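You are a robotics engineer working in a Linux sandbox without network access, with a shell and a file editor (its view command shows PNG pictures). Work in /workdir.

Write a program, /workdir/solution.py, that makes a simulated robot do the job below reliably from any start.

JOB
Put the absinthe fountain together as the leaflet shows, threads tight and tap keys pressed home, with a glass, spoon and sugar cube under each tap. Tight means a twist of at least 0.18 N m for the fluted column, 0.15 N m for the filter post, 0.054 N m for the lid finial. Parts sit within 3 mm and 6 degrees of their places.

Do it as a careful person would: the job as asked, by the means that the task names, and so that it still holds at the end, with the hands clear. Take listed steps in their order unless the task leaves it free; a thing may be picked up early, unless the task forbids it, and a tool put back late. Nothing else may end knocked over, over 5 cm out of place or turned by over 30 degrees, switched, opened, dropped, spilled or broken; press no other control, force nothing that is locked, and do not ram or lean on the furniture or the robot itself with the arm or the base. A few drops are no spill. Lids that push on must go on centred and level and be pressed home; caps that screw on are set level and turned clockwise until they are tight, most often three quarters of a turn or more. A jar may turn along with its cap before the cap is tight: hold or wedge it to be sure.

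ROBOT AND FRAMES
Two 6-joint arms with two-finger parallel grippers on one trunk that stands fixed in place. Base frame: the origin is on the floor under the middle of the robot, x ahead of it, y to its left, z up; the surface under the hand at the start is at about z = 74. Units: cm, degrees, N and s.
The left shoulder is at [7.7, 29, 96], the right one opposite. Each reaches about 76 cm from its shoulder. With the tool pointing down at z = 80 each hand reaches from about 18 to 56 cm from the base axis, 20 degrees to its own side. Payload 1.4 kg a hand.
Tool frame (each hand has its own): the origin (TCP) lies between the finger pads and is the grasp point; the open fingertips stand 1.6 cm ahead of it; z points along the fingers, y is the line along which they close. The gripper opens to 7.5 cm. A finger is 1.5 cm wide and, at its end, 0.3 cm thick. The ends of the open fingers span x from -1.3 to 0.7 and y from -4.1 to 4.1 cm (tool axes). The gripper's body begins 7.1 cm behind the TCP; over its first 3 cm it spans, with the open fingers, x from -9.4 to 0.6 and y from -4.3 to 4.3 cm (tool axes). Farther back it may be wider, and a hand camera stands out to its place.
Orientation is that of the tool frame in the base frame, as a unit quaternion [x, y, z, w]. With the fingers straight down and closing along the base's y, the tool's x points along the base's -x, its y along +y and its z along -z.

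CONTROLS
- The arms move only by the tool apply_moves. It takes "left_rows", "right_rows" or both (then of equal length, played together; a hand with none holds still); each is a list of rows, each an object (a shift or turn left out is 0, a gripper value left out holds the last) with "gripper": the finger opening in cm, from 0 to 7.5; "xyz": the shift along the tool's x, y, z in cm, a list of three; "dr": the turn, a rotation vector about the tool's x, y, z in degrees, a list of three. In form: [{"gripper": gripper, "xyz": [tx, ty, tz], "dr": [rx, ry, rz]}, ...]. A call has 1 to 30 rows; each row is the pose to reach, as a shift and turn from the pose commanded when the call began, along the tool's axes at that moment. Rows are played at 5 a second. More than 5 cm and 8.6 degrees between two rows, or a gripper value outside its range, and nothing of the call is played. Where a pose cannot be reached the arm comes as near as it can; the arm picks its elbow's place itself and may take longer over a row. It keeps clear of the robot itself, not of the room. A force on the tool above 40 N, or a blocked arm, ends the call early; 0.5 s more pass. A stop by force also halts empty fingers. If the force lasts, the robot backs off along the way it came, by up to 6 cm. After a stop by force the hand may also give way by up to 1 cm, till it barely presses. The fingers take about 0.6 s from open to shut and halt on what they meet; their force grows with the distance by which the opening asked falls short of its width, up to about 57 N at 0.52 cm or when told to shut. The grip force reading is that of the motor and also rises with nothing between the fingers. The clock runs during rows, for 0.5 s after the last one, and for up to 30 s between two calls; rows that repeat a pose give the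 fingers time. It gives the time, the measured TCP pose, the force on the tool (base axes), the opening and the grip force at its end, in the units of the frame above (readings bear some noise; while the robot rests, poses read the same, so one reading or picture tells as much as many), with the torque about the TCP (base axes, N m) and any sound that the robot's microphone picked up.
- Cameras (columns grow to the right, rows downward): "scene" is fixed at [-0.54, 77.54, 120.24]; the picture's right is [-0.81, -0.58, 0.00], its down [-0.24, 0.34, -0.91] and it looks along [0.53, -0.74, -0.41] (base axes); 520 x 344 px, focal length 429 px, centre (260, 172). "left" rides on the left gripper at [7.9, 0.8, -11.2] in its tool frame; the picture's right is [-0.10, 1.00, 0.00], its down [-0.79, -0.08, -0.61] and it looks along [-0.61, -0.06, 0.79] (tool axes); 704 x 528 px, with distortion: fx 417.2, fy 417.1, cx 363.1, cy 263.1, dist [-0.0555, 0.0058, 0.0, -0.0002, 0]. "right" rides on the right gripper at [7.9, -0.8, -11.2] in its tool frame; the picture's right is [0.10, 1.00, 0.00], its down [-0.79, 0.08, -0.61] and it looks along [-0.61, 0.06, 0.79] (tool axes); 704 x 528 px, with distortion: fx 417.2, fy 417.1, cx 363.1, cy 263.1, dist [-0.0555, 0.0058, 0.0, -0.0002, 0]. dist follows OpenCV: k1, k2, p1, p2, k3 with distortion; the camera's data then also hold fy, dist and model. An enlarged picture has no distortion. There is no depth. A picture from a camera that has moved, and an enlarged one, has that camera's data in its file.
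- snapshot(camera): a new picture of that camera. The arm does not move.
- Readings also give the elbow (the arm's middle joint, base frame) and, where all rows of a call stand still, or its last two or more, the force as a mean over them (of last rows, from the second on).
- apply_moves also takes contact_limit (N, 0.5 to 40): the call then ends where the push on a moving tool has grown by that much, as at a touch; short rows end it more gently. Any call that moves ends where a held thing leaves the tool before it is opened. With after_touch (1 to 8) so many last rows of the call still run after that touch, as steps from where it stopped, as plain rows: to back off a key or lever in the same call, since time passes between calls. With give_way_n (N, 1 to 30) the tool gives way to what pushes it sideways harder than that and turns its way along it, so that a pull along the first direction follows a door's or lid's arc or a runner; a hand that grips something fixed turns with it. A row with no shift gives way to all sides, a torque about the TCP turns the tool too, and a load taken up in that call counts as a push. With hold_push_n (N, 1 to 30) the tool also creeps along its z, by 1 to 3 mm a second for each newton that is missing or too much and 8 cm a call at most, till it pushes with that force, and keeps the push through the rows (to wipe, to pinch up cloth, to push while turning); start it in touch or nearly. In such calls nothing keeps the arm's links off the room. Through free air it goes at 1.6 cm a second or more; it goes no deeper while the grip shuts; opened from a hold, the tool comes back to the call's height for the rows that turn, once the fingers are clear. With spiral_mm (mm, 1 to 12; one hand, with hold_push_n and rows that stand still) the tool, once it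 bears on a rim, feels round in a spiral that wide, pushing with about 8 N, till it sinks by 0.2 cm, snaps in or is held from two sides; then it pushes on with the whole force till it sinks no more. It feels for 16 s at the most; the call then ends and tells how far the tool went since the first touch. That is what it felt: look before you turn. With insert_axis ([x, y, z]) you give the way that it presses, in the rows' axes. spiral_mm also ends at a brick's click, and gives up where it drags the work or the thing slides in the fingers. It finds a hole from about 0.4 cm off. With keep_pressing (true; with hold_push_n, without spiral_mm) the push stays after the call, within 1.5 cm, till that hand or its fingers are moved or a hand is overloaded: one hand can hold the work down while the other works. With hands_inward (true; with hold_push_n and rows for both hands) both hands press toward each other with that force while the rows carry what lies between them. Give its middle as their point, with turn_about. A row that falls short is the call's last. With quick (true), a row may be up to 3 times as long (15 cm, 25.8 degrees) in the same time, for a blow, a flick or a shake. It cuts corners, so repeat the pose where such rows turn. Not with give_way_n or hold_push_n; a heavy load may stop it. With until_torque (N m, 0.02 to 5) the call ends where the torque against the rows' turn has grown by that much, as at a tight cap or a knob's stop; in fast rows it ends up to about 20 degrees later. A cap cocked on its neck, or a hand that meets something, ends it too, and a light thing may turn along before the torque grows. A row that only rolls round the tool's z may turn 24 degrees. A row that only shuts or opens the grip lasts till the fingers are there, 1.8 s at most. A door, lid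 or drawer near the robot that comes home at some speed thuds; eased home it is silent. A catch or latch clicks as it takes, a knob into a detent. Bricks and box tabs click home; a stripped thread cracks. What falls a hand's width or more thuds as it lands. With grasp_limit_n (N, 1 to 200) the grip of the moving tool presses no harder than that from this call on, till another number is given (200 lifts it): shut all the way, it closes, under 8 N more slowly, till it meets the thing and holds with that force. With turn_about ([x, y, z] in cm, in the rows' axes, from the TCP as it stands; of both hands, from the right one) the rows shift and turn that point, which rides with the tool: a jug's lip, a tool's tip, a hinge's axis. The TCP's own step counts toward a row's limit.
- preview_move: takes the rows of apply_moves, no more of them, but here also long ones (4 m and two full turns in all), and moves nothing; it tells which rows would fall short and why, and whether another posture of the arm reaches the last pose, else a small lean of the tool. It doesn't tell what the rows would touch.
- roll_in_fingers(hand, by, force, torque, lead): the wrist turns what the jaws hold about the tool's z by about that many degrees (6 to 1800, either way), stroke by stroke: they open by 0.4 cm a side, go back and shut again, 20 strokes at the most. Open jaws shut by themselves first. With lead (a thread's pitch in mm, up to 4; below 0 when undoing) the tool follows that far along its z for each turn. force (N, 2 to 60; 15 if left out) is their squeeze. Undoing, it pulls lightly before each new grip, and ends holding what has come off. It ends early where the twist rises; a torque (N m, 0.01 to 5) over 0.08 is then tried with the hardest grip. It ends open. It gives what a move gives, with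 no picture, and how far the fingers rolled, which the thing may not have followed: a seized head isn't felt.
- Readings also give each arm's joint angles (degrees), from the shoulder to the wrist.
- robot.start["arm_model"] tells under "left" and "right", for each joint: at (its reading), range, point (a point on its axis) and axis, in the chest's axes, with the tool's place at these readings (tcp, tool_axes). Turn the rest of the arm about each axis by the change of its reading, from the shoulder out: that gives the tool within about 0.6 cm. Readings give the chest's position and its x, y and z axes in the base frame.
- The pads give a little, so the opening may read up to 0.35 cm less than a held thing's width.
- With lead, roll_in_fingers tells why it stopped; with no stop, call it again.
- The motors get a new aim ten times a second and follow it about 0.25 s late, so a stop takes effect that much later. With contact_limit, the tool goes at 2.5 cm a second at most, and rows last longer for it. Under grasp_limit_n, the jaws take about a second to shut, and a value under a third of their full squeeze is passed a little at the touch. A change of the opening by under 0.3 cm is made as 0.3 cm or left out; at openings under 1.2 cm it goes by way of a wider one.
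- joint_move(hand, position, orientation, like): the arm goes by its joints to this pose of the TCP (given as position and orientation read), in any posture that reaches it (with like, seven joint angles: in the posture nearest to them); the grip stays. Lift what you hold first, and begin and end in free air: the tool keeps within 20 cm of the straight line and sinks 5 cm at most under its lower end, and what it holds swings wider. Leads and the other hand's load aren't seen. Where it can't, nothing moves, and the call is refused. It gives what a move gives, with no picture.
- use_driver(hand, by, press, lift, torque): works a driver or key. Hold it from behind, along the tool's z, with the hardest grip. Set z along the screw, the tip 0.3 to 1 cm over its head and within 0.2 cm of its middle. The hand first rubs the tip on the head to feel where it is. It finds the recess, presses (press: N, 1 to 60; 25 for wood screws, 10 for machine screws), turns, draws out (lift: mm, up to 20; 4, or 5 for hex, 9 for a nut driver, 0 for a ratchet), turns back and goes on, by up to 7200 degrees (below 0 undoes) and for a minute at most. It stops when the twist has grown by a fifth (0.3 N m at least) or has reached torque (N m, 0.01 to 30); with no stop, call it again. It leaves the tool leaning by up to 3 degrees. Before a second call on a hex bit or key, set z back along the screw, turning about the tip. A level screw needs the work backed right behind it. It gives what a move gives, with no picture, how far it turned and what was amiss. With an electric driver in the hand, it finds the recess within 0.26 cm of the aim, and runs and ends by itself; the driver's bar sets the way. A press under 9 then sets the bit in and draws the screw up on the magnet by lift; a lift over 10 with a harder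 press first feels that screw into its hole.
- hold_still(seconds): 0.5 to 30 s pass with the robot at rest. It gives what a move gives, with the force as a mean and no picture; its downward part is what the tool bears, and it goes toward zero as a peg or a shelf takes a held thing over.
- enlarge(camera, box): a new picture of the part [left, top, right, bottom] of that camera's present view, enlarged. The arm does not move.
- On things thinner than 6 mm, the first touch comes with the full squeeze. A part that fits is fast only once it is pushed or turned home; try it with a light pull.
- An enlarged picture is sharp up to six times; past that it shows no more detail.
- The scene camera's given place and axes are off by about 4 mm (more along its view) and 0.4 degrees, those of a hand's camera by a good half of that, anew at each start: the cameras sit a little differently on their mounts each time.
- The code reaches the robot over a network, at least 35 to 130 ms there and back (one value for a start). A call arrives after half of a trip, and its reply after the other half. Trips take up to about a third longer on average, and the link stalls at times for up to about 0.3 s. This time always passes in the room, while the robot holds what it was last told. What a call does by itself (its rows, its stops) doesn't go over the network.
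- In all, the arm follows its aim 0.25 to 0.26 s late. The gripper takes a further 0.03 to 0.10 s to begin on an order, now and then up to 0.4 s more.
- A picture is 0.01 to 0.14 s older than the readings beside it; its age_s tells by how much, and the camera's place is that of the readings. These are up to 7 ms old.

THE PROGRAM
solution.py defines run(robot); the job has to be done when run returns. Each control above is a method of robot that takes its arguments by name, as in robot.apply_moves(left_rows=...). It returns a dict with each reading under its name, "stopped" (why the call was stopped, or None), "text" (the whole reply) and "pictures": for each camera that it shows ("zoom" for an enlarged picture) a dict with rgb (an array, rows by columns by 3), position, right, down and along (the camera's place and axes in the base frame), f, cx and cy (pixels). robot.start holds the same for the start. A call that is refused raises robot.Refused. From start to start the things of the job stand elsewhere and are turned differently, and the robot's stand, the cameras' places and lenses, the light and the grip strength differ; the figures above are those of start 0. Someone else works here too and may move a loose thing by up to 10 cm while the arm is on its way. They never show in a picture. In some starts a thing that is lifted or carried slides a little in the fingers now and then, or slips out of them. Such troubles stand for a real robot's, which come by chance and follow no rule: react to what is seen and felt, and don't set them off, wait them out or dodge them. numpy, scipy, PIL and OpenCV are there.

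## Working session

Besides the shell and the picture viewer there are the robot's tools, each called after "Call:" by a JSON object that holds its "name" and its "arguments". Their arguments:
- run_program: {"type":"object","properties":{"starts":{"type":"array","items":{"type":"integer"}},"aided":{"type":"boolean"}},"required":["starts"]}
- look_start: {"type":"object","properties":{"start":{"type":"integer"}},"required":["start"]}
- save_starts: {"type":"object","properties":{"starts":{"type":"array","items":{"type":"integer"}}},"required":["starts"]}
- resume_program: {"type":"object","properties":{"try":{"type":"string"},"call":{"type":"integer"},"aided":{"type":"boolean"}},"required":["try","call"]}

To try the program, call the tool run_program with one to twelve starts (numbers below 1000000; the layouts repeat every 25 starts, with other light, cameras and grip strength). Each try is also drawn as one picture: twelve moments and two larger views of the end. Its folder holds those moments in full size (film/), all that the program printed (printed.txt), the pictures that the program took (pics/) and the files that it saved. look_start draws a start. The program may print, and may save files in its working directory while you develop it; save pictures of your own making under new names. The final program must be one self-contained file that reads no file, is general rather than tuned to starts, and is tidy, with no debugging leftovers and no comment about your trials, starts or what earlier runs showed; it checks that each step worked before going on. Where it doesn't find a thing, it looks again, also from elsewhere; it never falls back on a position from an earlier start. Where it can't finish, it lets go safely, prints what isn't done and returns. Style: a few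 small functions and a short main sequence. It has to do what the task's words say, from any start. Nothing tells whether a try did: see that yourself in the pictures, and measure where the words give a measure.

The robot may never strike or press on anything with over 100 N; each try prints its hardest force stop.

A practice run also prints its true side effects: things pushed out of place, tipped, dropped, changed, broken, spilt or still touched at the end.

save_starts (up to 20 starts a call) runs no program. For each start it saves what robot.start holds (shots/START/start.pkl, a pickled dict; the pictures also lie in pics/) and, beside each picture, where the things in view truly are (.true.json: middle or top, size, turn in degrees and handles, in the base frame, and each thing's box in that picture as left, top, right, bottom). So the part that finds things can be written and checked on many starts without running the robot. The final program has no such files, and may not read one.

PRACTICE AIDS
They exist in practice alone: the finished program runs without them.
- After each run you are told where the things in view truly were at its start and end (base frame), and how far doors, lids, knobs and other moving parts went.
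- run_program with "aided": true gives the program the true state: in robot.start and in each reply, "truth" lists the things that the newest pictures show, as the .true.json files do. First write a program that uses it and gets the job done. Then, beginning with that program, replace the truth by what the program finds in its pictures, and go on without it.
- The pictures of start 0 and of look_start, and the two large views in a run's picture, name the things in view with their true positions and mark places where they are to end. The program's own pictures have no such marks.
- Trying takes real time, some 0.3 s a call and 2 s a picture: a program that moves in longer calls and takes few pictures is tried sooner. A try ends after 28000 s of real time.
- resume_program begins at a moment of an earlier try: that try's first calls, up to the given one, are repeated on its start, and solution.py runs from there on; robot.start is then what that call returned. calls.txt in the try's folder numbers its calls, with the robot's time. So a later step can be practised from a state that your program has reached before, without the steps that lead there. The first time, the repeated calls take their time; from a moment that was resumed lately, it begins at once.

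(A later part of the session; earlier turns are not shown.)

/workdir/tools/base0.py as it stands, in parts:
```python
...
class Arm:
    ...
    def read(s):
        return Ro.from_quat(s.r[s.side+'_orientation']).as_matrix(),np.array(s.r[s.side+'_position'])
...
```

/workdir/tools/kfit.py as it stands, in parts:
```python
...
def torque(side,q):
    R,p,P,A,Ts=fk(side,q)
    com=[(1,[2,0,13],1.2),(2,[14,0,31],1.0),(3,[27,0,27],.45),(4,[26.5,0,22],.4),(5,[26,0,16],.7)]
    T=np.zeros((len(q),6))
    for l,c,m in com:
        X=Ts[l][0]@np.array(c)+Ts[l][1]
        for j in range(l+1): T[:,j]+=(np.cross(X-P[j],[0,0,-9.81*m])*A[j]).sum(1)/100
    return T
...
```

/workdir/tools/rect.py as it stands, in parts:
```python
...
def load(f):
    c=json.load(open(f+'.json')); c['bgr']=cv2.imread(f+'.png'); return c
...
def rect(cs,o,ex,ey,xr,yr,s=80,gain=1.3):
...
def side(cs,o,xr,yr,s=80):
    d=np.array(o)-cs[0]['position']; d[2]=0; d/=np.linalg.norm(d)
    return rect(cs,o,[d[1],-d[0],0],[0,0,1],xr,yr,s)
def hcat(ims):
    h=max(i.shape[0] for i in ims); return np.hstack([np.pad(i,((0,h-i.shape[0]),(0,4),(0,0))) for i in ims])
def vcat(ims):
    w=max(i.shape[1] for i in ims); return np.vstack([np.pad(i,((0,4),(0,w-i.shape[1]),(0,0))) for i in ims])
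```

View /workdir/tmp/a.png

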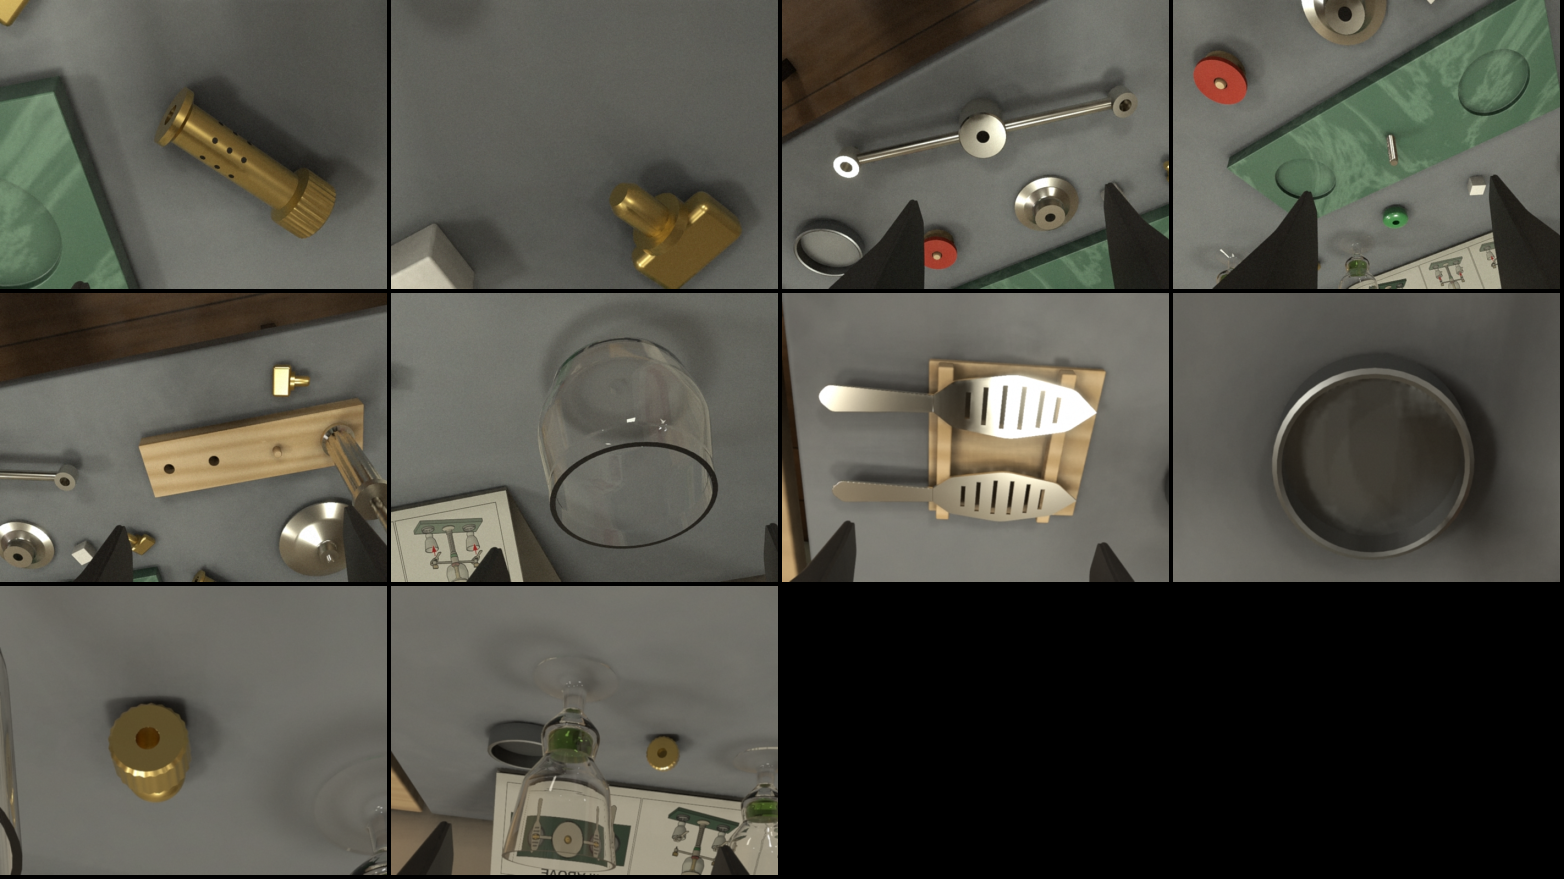

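View /workdir/tmp/b.png

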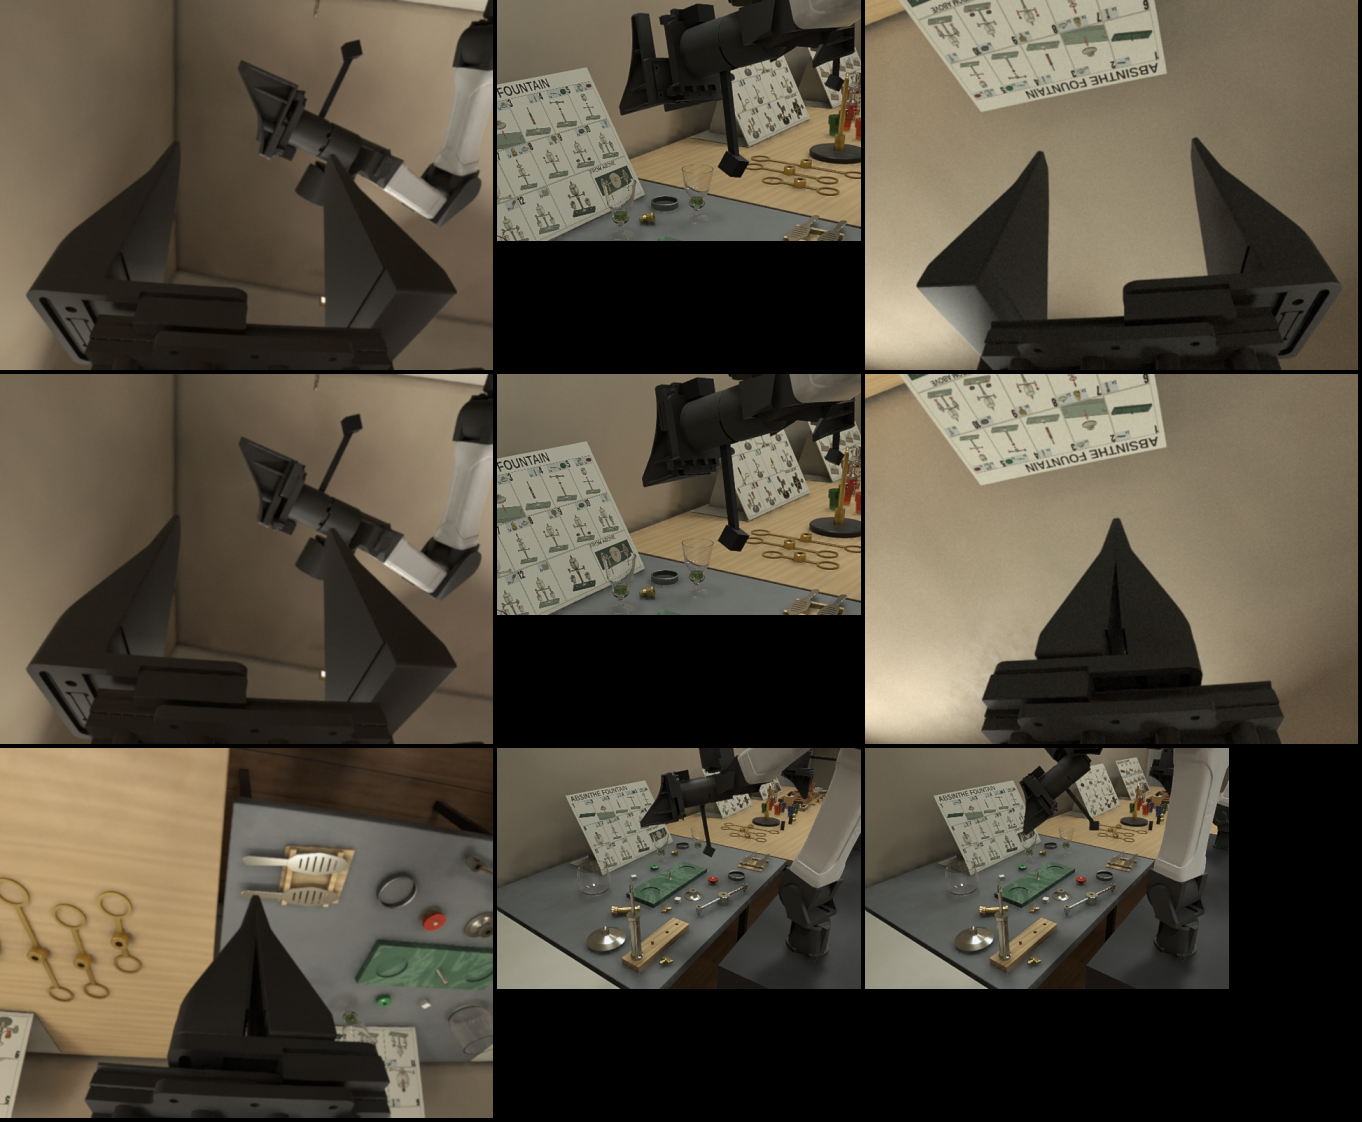

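View /workdir/tmp/c.png

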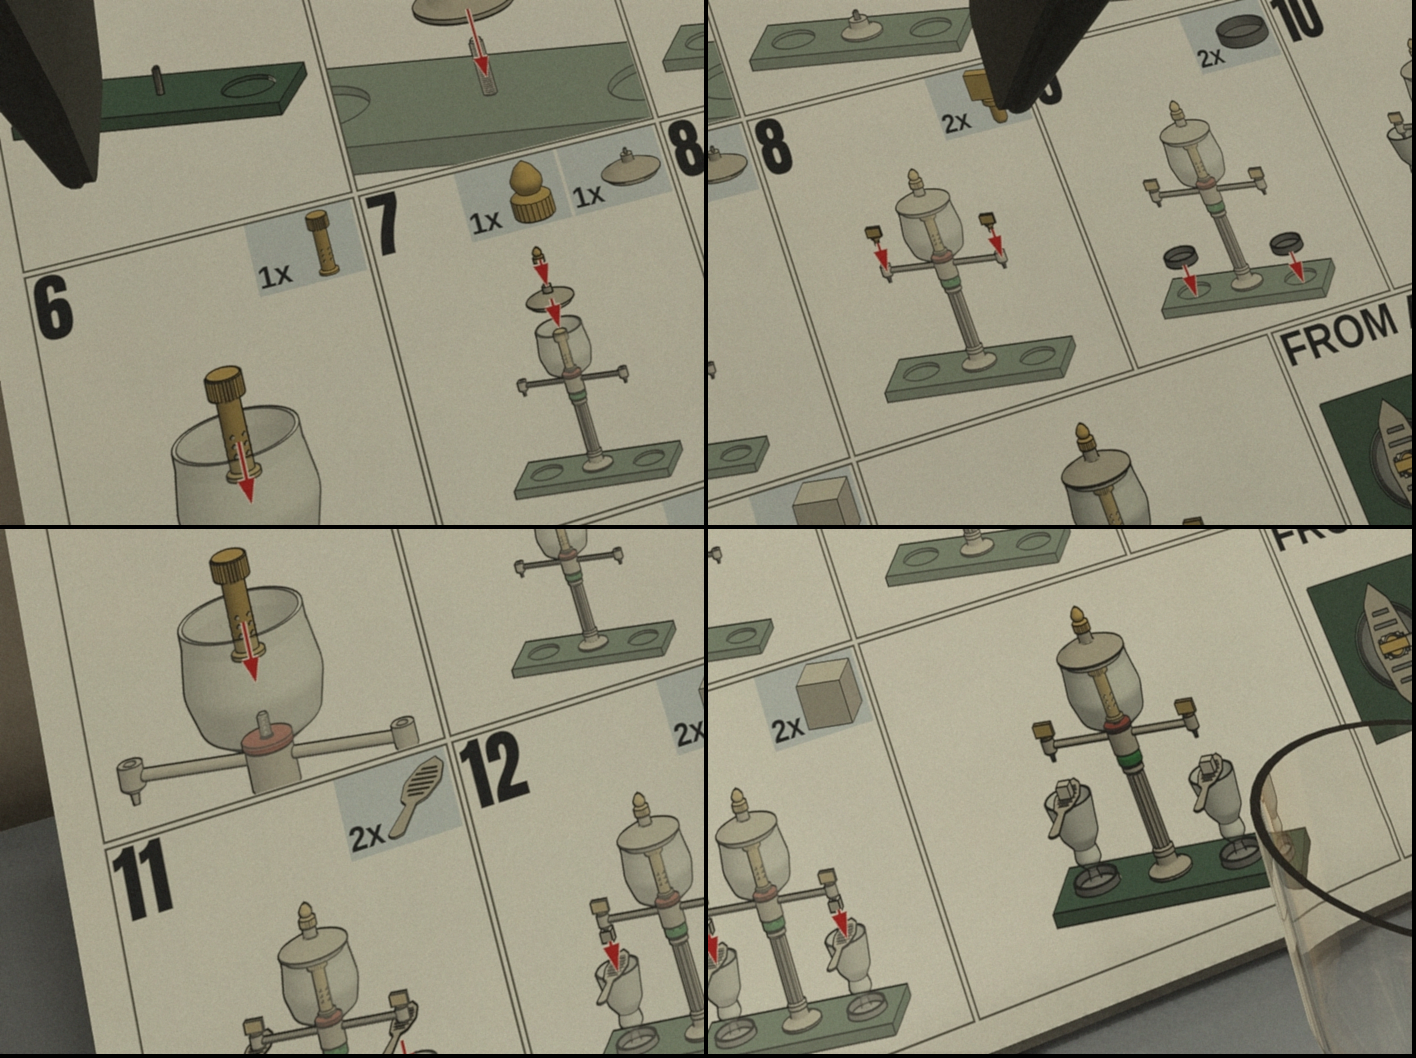

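```bash
cd /workdir; cat > tools/geo0.py <<'E'
import pickle,cv2,numpy as np,sys,io,contextlib
sys.path.insert(0,'tools'); from rect import *
sys.argv=['','runs/005_start0']
with contextlib.redirect_stdout(io.StringIO()):
    from kfit import fk,torque,D,ik,Ro
CAL=dict(left=([0.46,0.17,-0.02,3.18,3.07,-2.79],[-0.11,0.05,0.04,0.02,-0.08,-0.06],[0,.04,.03,.22,.33,0]),right=([-0.15,0.1,-0.56,2.19,-2.85,-2.64],[.19,.18,-.03,-.07,.02,.17],[0,.05,.05,.34,.8,0]))
def truetool(read,s):
    q=np.array(read[s+'_joint angles'])[[0,1,3,4,5,6]][None]; o,m,k=map(np.array,CAL[s]); R,p,*_=fk(s,q+o+k*torque(s,q)); return R[0],p[0]
G=pickle.load(open('runs/006_start0/geo.pkl','rb'))
for e in G:
    c=e['pic']; c['bgr']=c['rgb'][:,:,::-1].copy(); s=e['side']
    if s=='scene': continue
    R,p=truetool(e['read'],s); m=np.array(CAL[s][1]); c['position']=p+R@(D[s]['pm']+m[3:]); Rc=R@Ro.from_rotvec(np.radians(m[:3])).as_matrix()@D[s]['Rm']; c['right'],c['down'],c['along']=Rc.T
N={e['name']:e for e in G}
E
python3 - <<'E'
exec(open('tools/geo0.py').read())
def top(n,c,ang,xr,yr,s): a=np.radians(ang); return rect([N[n]['pic']],c,[np.cos(a),np.sin(a),0],[-np.sin(a),np.cos(a),0],xr,yr,s)
def along(n,u0,u1,z0,z1,xr,yr,s):
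    c=N[n]['pic']; A=hit(c,u0,z0); B=hit(c,u1,z1); ex=(B-A)/np.linalg.norm(B-A); v=A-c['position']; ey=np.cross(v,ex); ey/=np.linalg.norm(ey); print(n,A,B); return rect([c],A,ex,ey,xr,yr,s)
a=along('post',(314,210),(575,385),75.2,75.4,(-.6,9),(-2,2),70)
b=along('key',(420,345),(585,480),74.7,74.4,(-.6,4),(-1.8,1.8),80)
c=top('spoon',[34.7,-26.3,75.7],-86,(-8,8),(-3,8),50)
d=top('rack',[36,32,75.8],-90,(-13,12),(-4,5),32)
e=top('cross',[33.5,8,77],76,(-11.5,11.5),(-2.2,2.2),50)
f=top('plinth',[54,7,75.6],-90,(-16,16),(-6,6),30)
g=top('saucer',[37.9,-9.8,75.4],0,(-3.2,3.2),(-3.2,3.2),50)
cv2.imwrite('tmp/a.png',vcat([hcat([a,b,g]),hcat([c,d]),e,f]))
R,p=truetool(N['gripR0']['read'],'left')
a=rect([N['gripR0']['pic']],p,-R[:,2],-R[:,0],(-3,30),(-14,16),24,2.5)
sc=N['gripS0']['pic']
b=rect([sc],p,-R[:,2],-R[:,0],(-3,30),(-14,16),24,2.5)
print(R.T@(N['gripR0']['pic']['position']-p),R.T@(sc['position']-p))
cv2.imwrite('tmp/b.png',hcat([a,b]))
E
```

```text
post [48.54 26.92 75.2 ] [53.7  32.03 75.4 ]
key [41.68 20.96 74.7 ] [44.11 22.66 74.4 ]
[ -1.82 -43.89  -0.2 ] [  7.19  56.15 -54.62]
```

View /workdir/tmp/a.png

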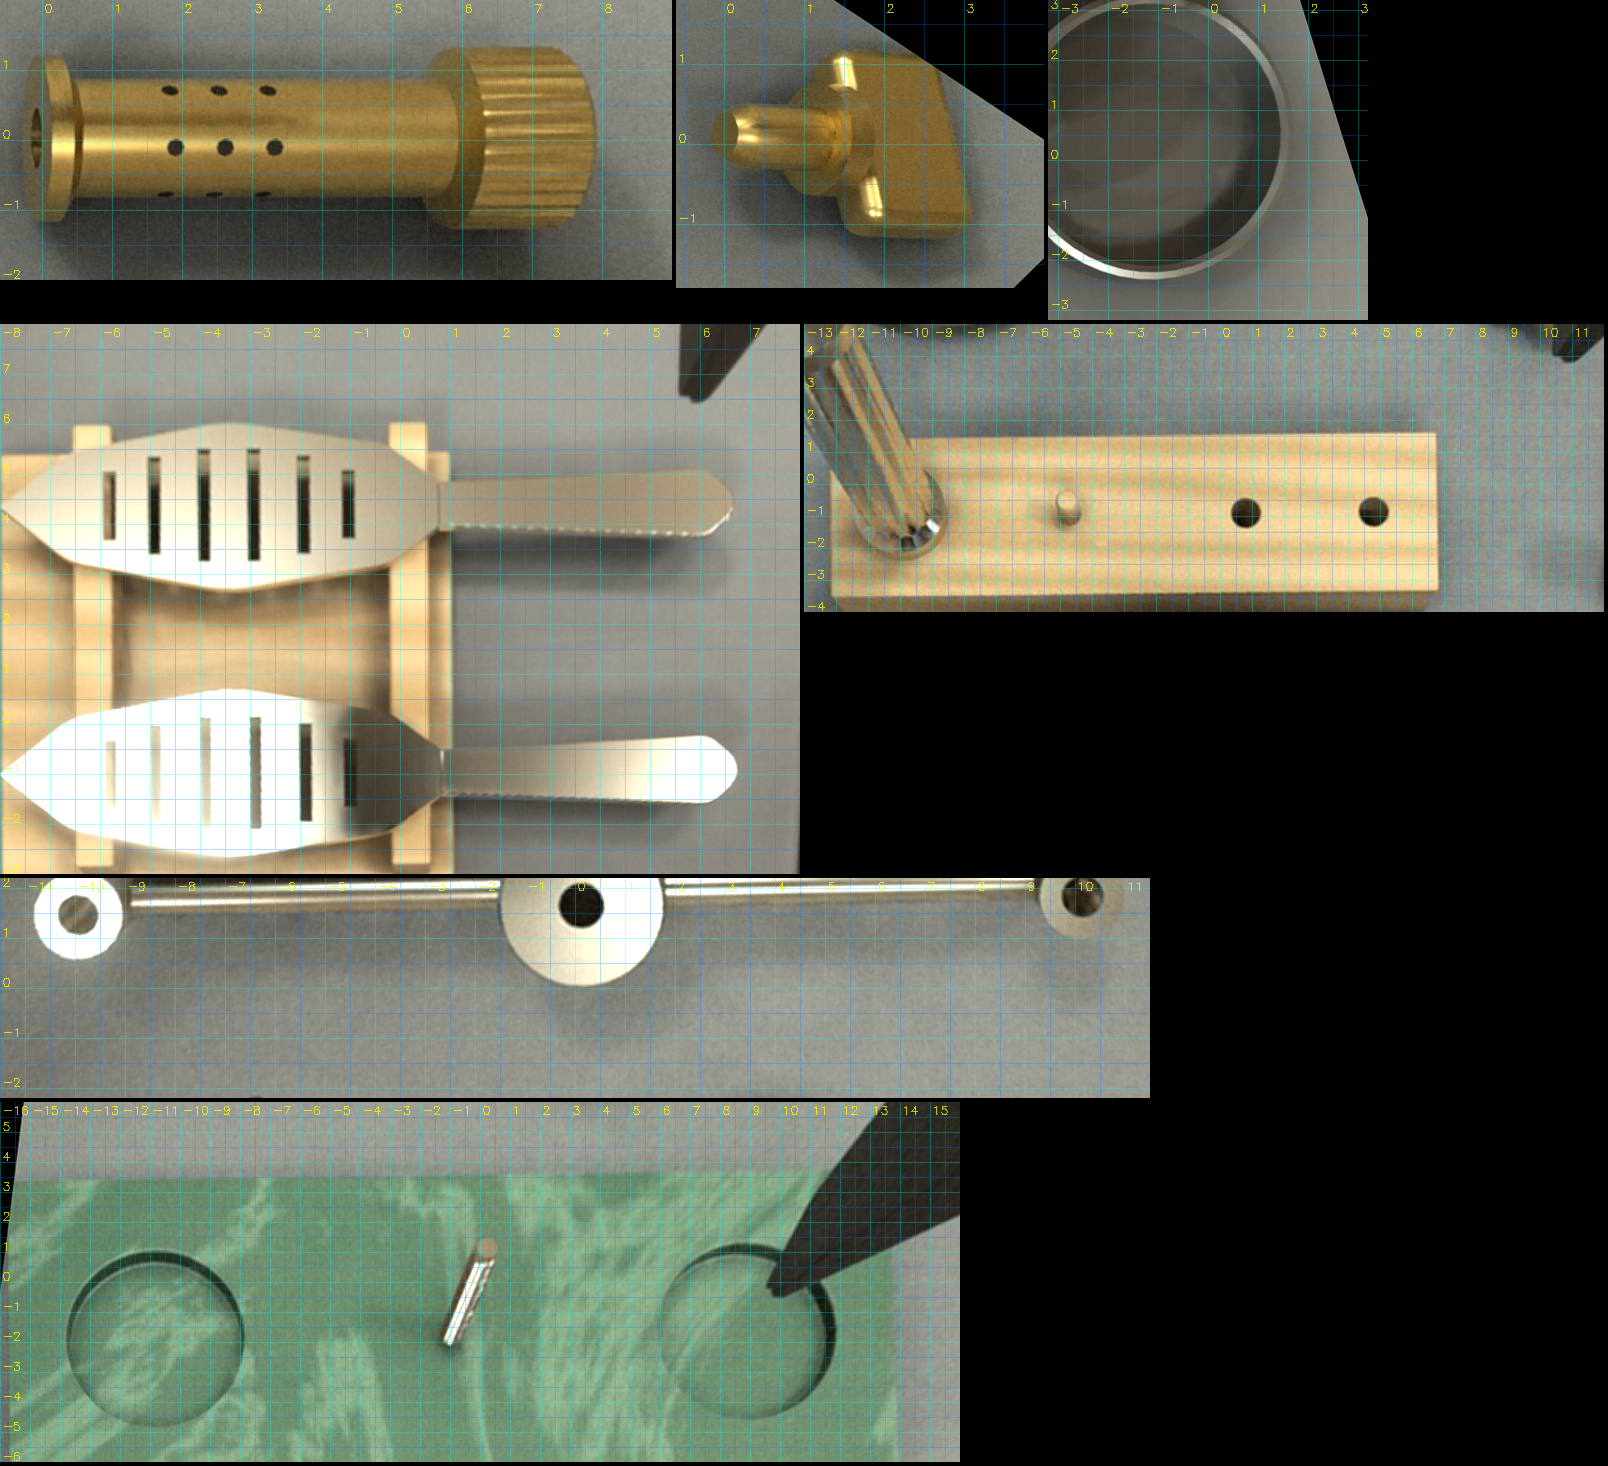

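View /workdir/tmp/b.png

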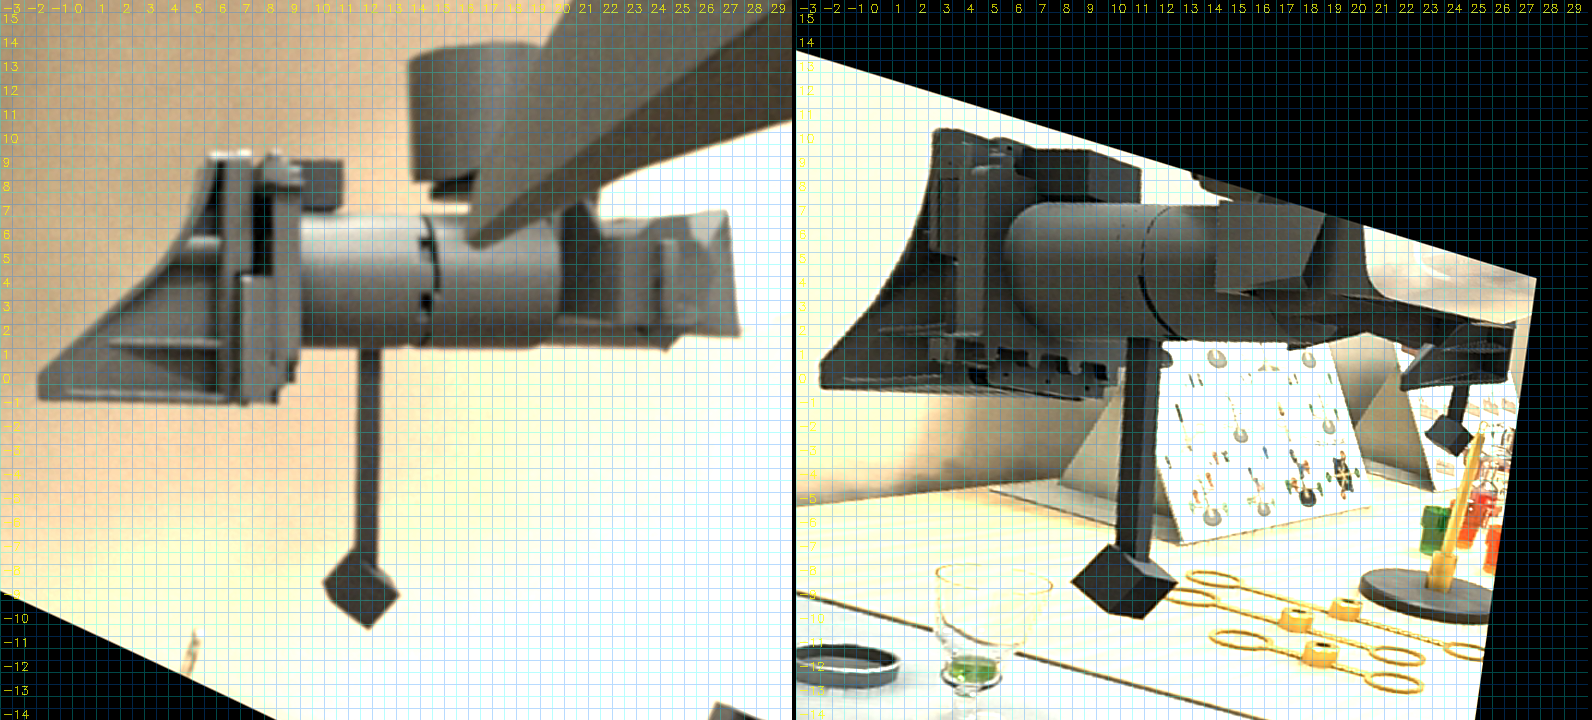

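```bash
cd /workdir
python3 - <<'E'
exec(open('tools/geo0.py').read())
Dd=pickle.load(open('runs/005_start0/cal.pkl','rb'))
seen={}
for e in Dd['log']:
    for t in e['truth'] or []: seen[t['name']+str(t['centre'])]=t
for k,t in seen.items():
    if t['name'] in('filter post','lid finial') or 'key' in t['name'] or t['name'].split()[-1] not in 'plinth foot knop crosspiece gasket bowl lid saucer glass spoon cube column': print(t)
d='runs/004_start2/pics/'; L=lambda *n:[load(d+'%03d_zoom'%k) for k in n]
a=side(L(13),[59.9,-31.1,74],(-3.6,3.6),(-1.2,11.7),62)
c=L(32)[0]; A=hit(c,(255,180),75); B=hit(c,(380,180),75); ex=(B-A)/np.linalg.norm(B-A); v=A-c['position']; ey=np.cross(ex,v); ey/=np.linalg.norm(ey)
b=rect([c],A,ex,ey,(-.7,3.3),(-1.5,1.5),100)
s=side(L(8),[46,-22,74],(-3.3,3.3),(-1.7,3),65)
c=load('runs/004_start13/pics/004_zoom'); ang=np.radians(-104); E=np.array([30.3,-10,74])-10*np.array([np.cos(ang),np.sin(ang),0])
e=side([c],E+[.02,0,-.17],(-1.5,1.5),(-.5,3.5),100)
l=side(L(7),[43,32.7,74],(-5,5),(-1.5,5),50)
def fing(n):
    c=N[n]['pic']; R,p=truetool(N[n]['read'],'left'); return rect([c],p+R[:,0]*.75,R[:,1],R[:,2],(-7,7),(-8,2.5),45,2.2)
cv2.imwrite('tmp/a.png',vcat([hcat([a,vcat([hcat([b,e]),hcat([s,l])])]),hcat([fing('self7'),fing('self0')])]))
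E
```

```text
(no output)
```

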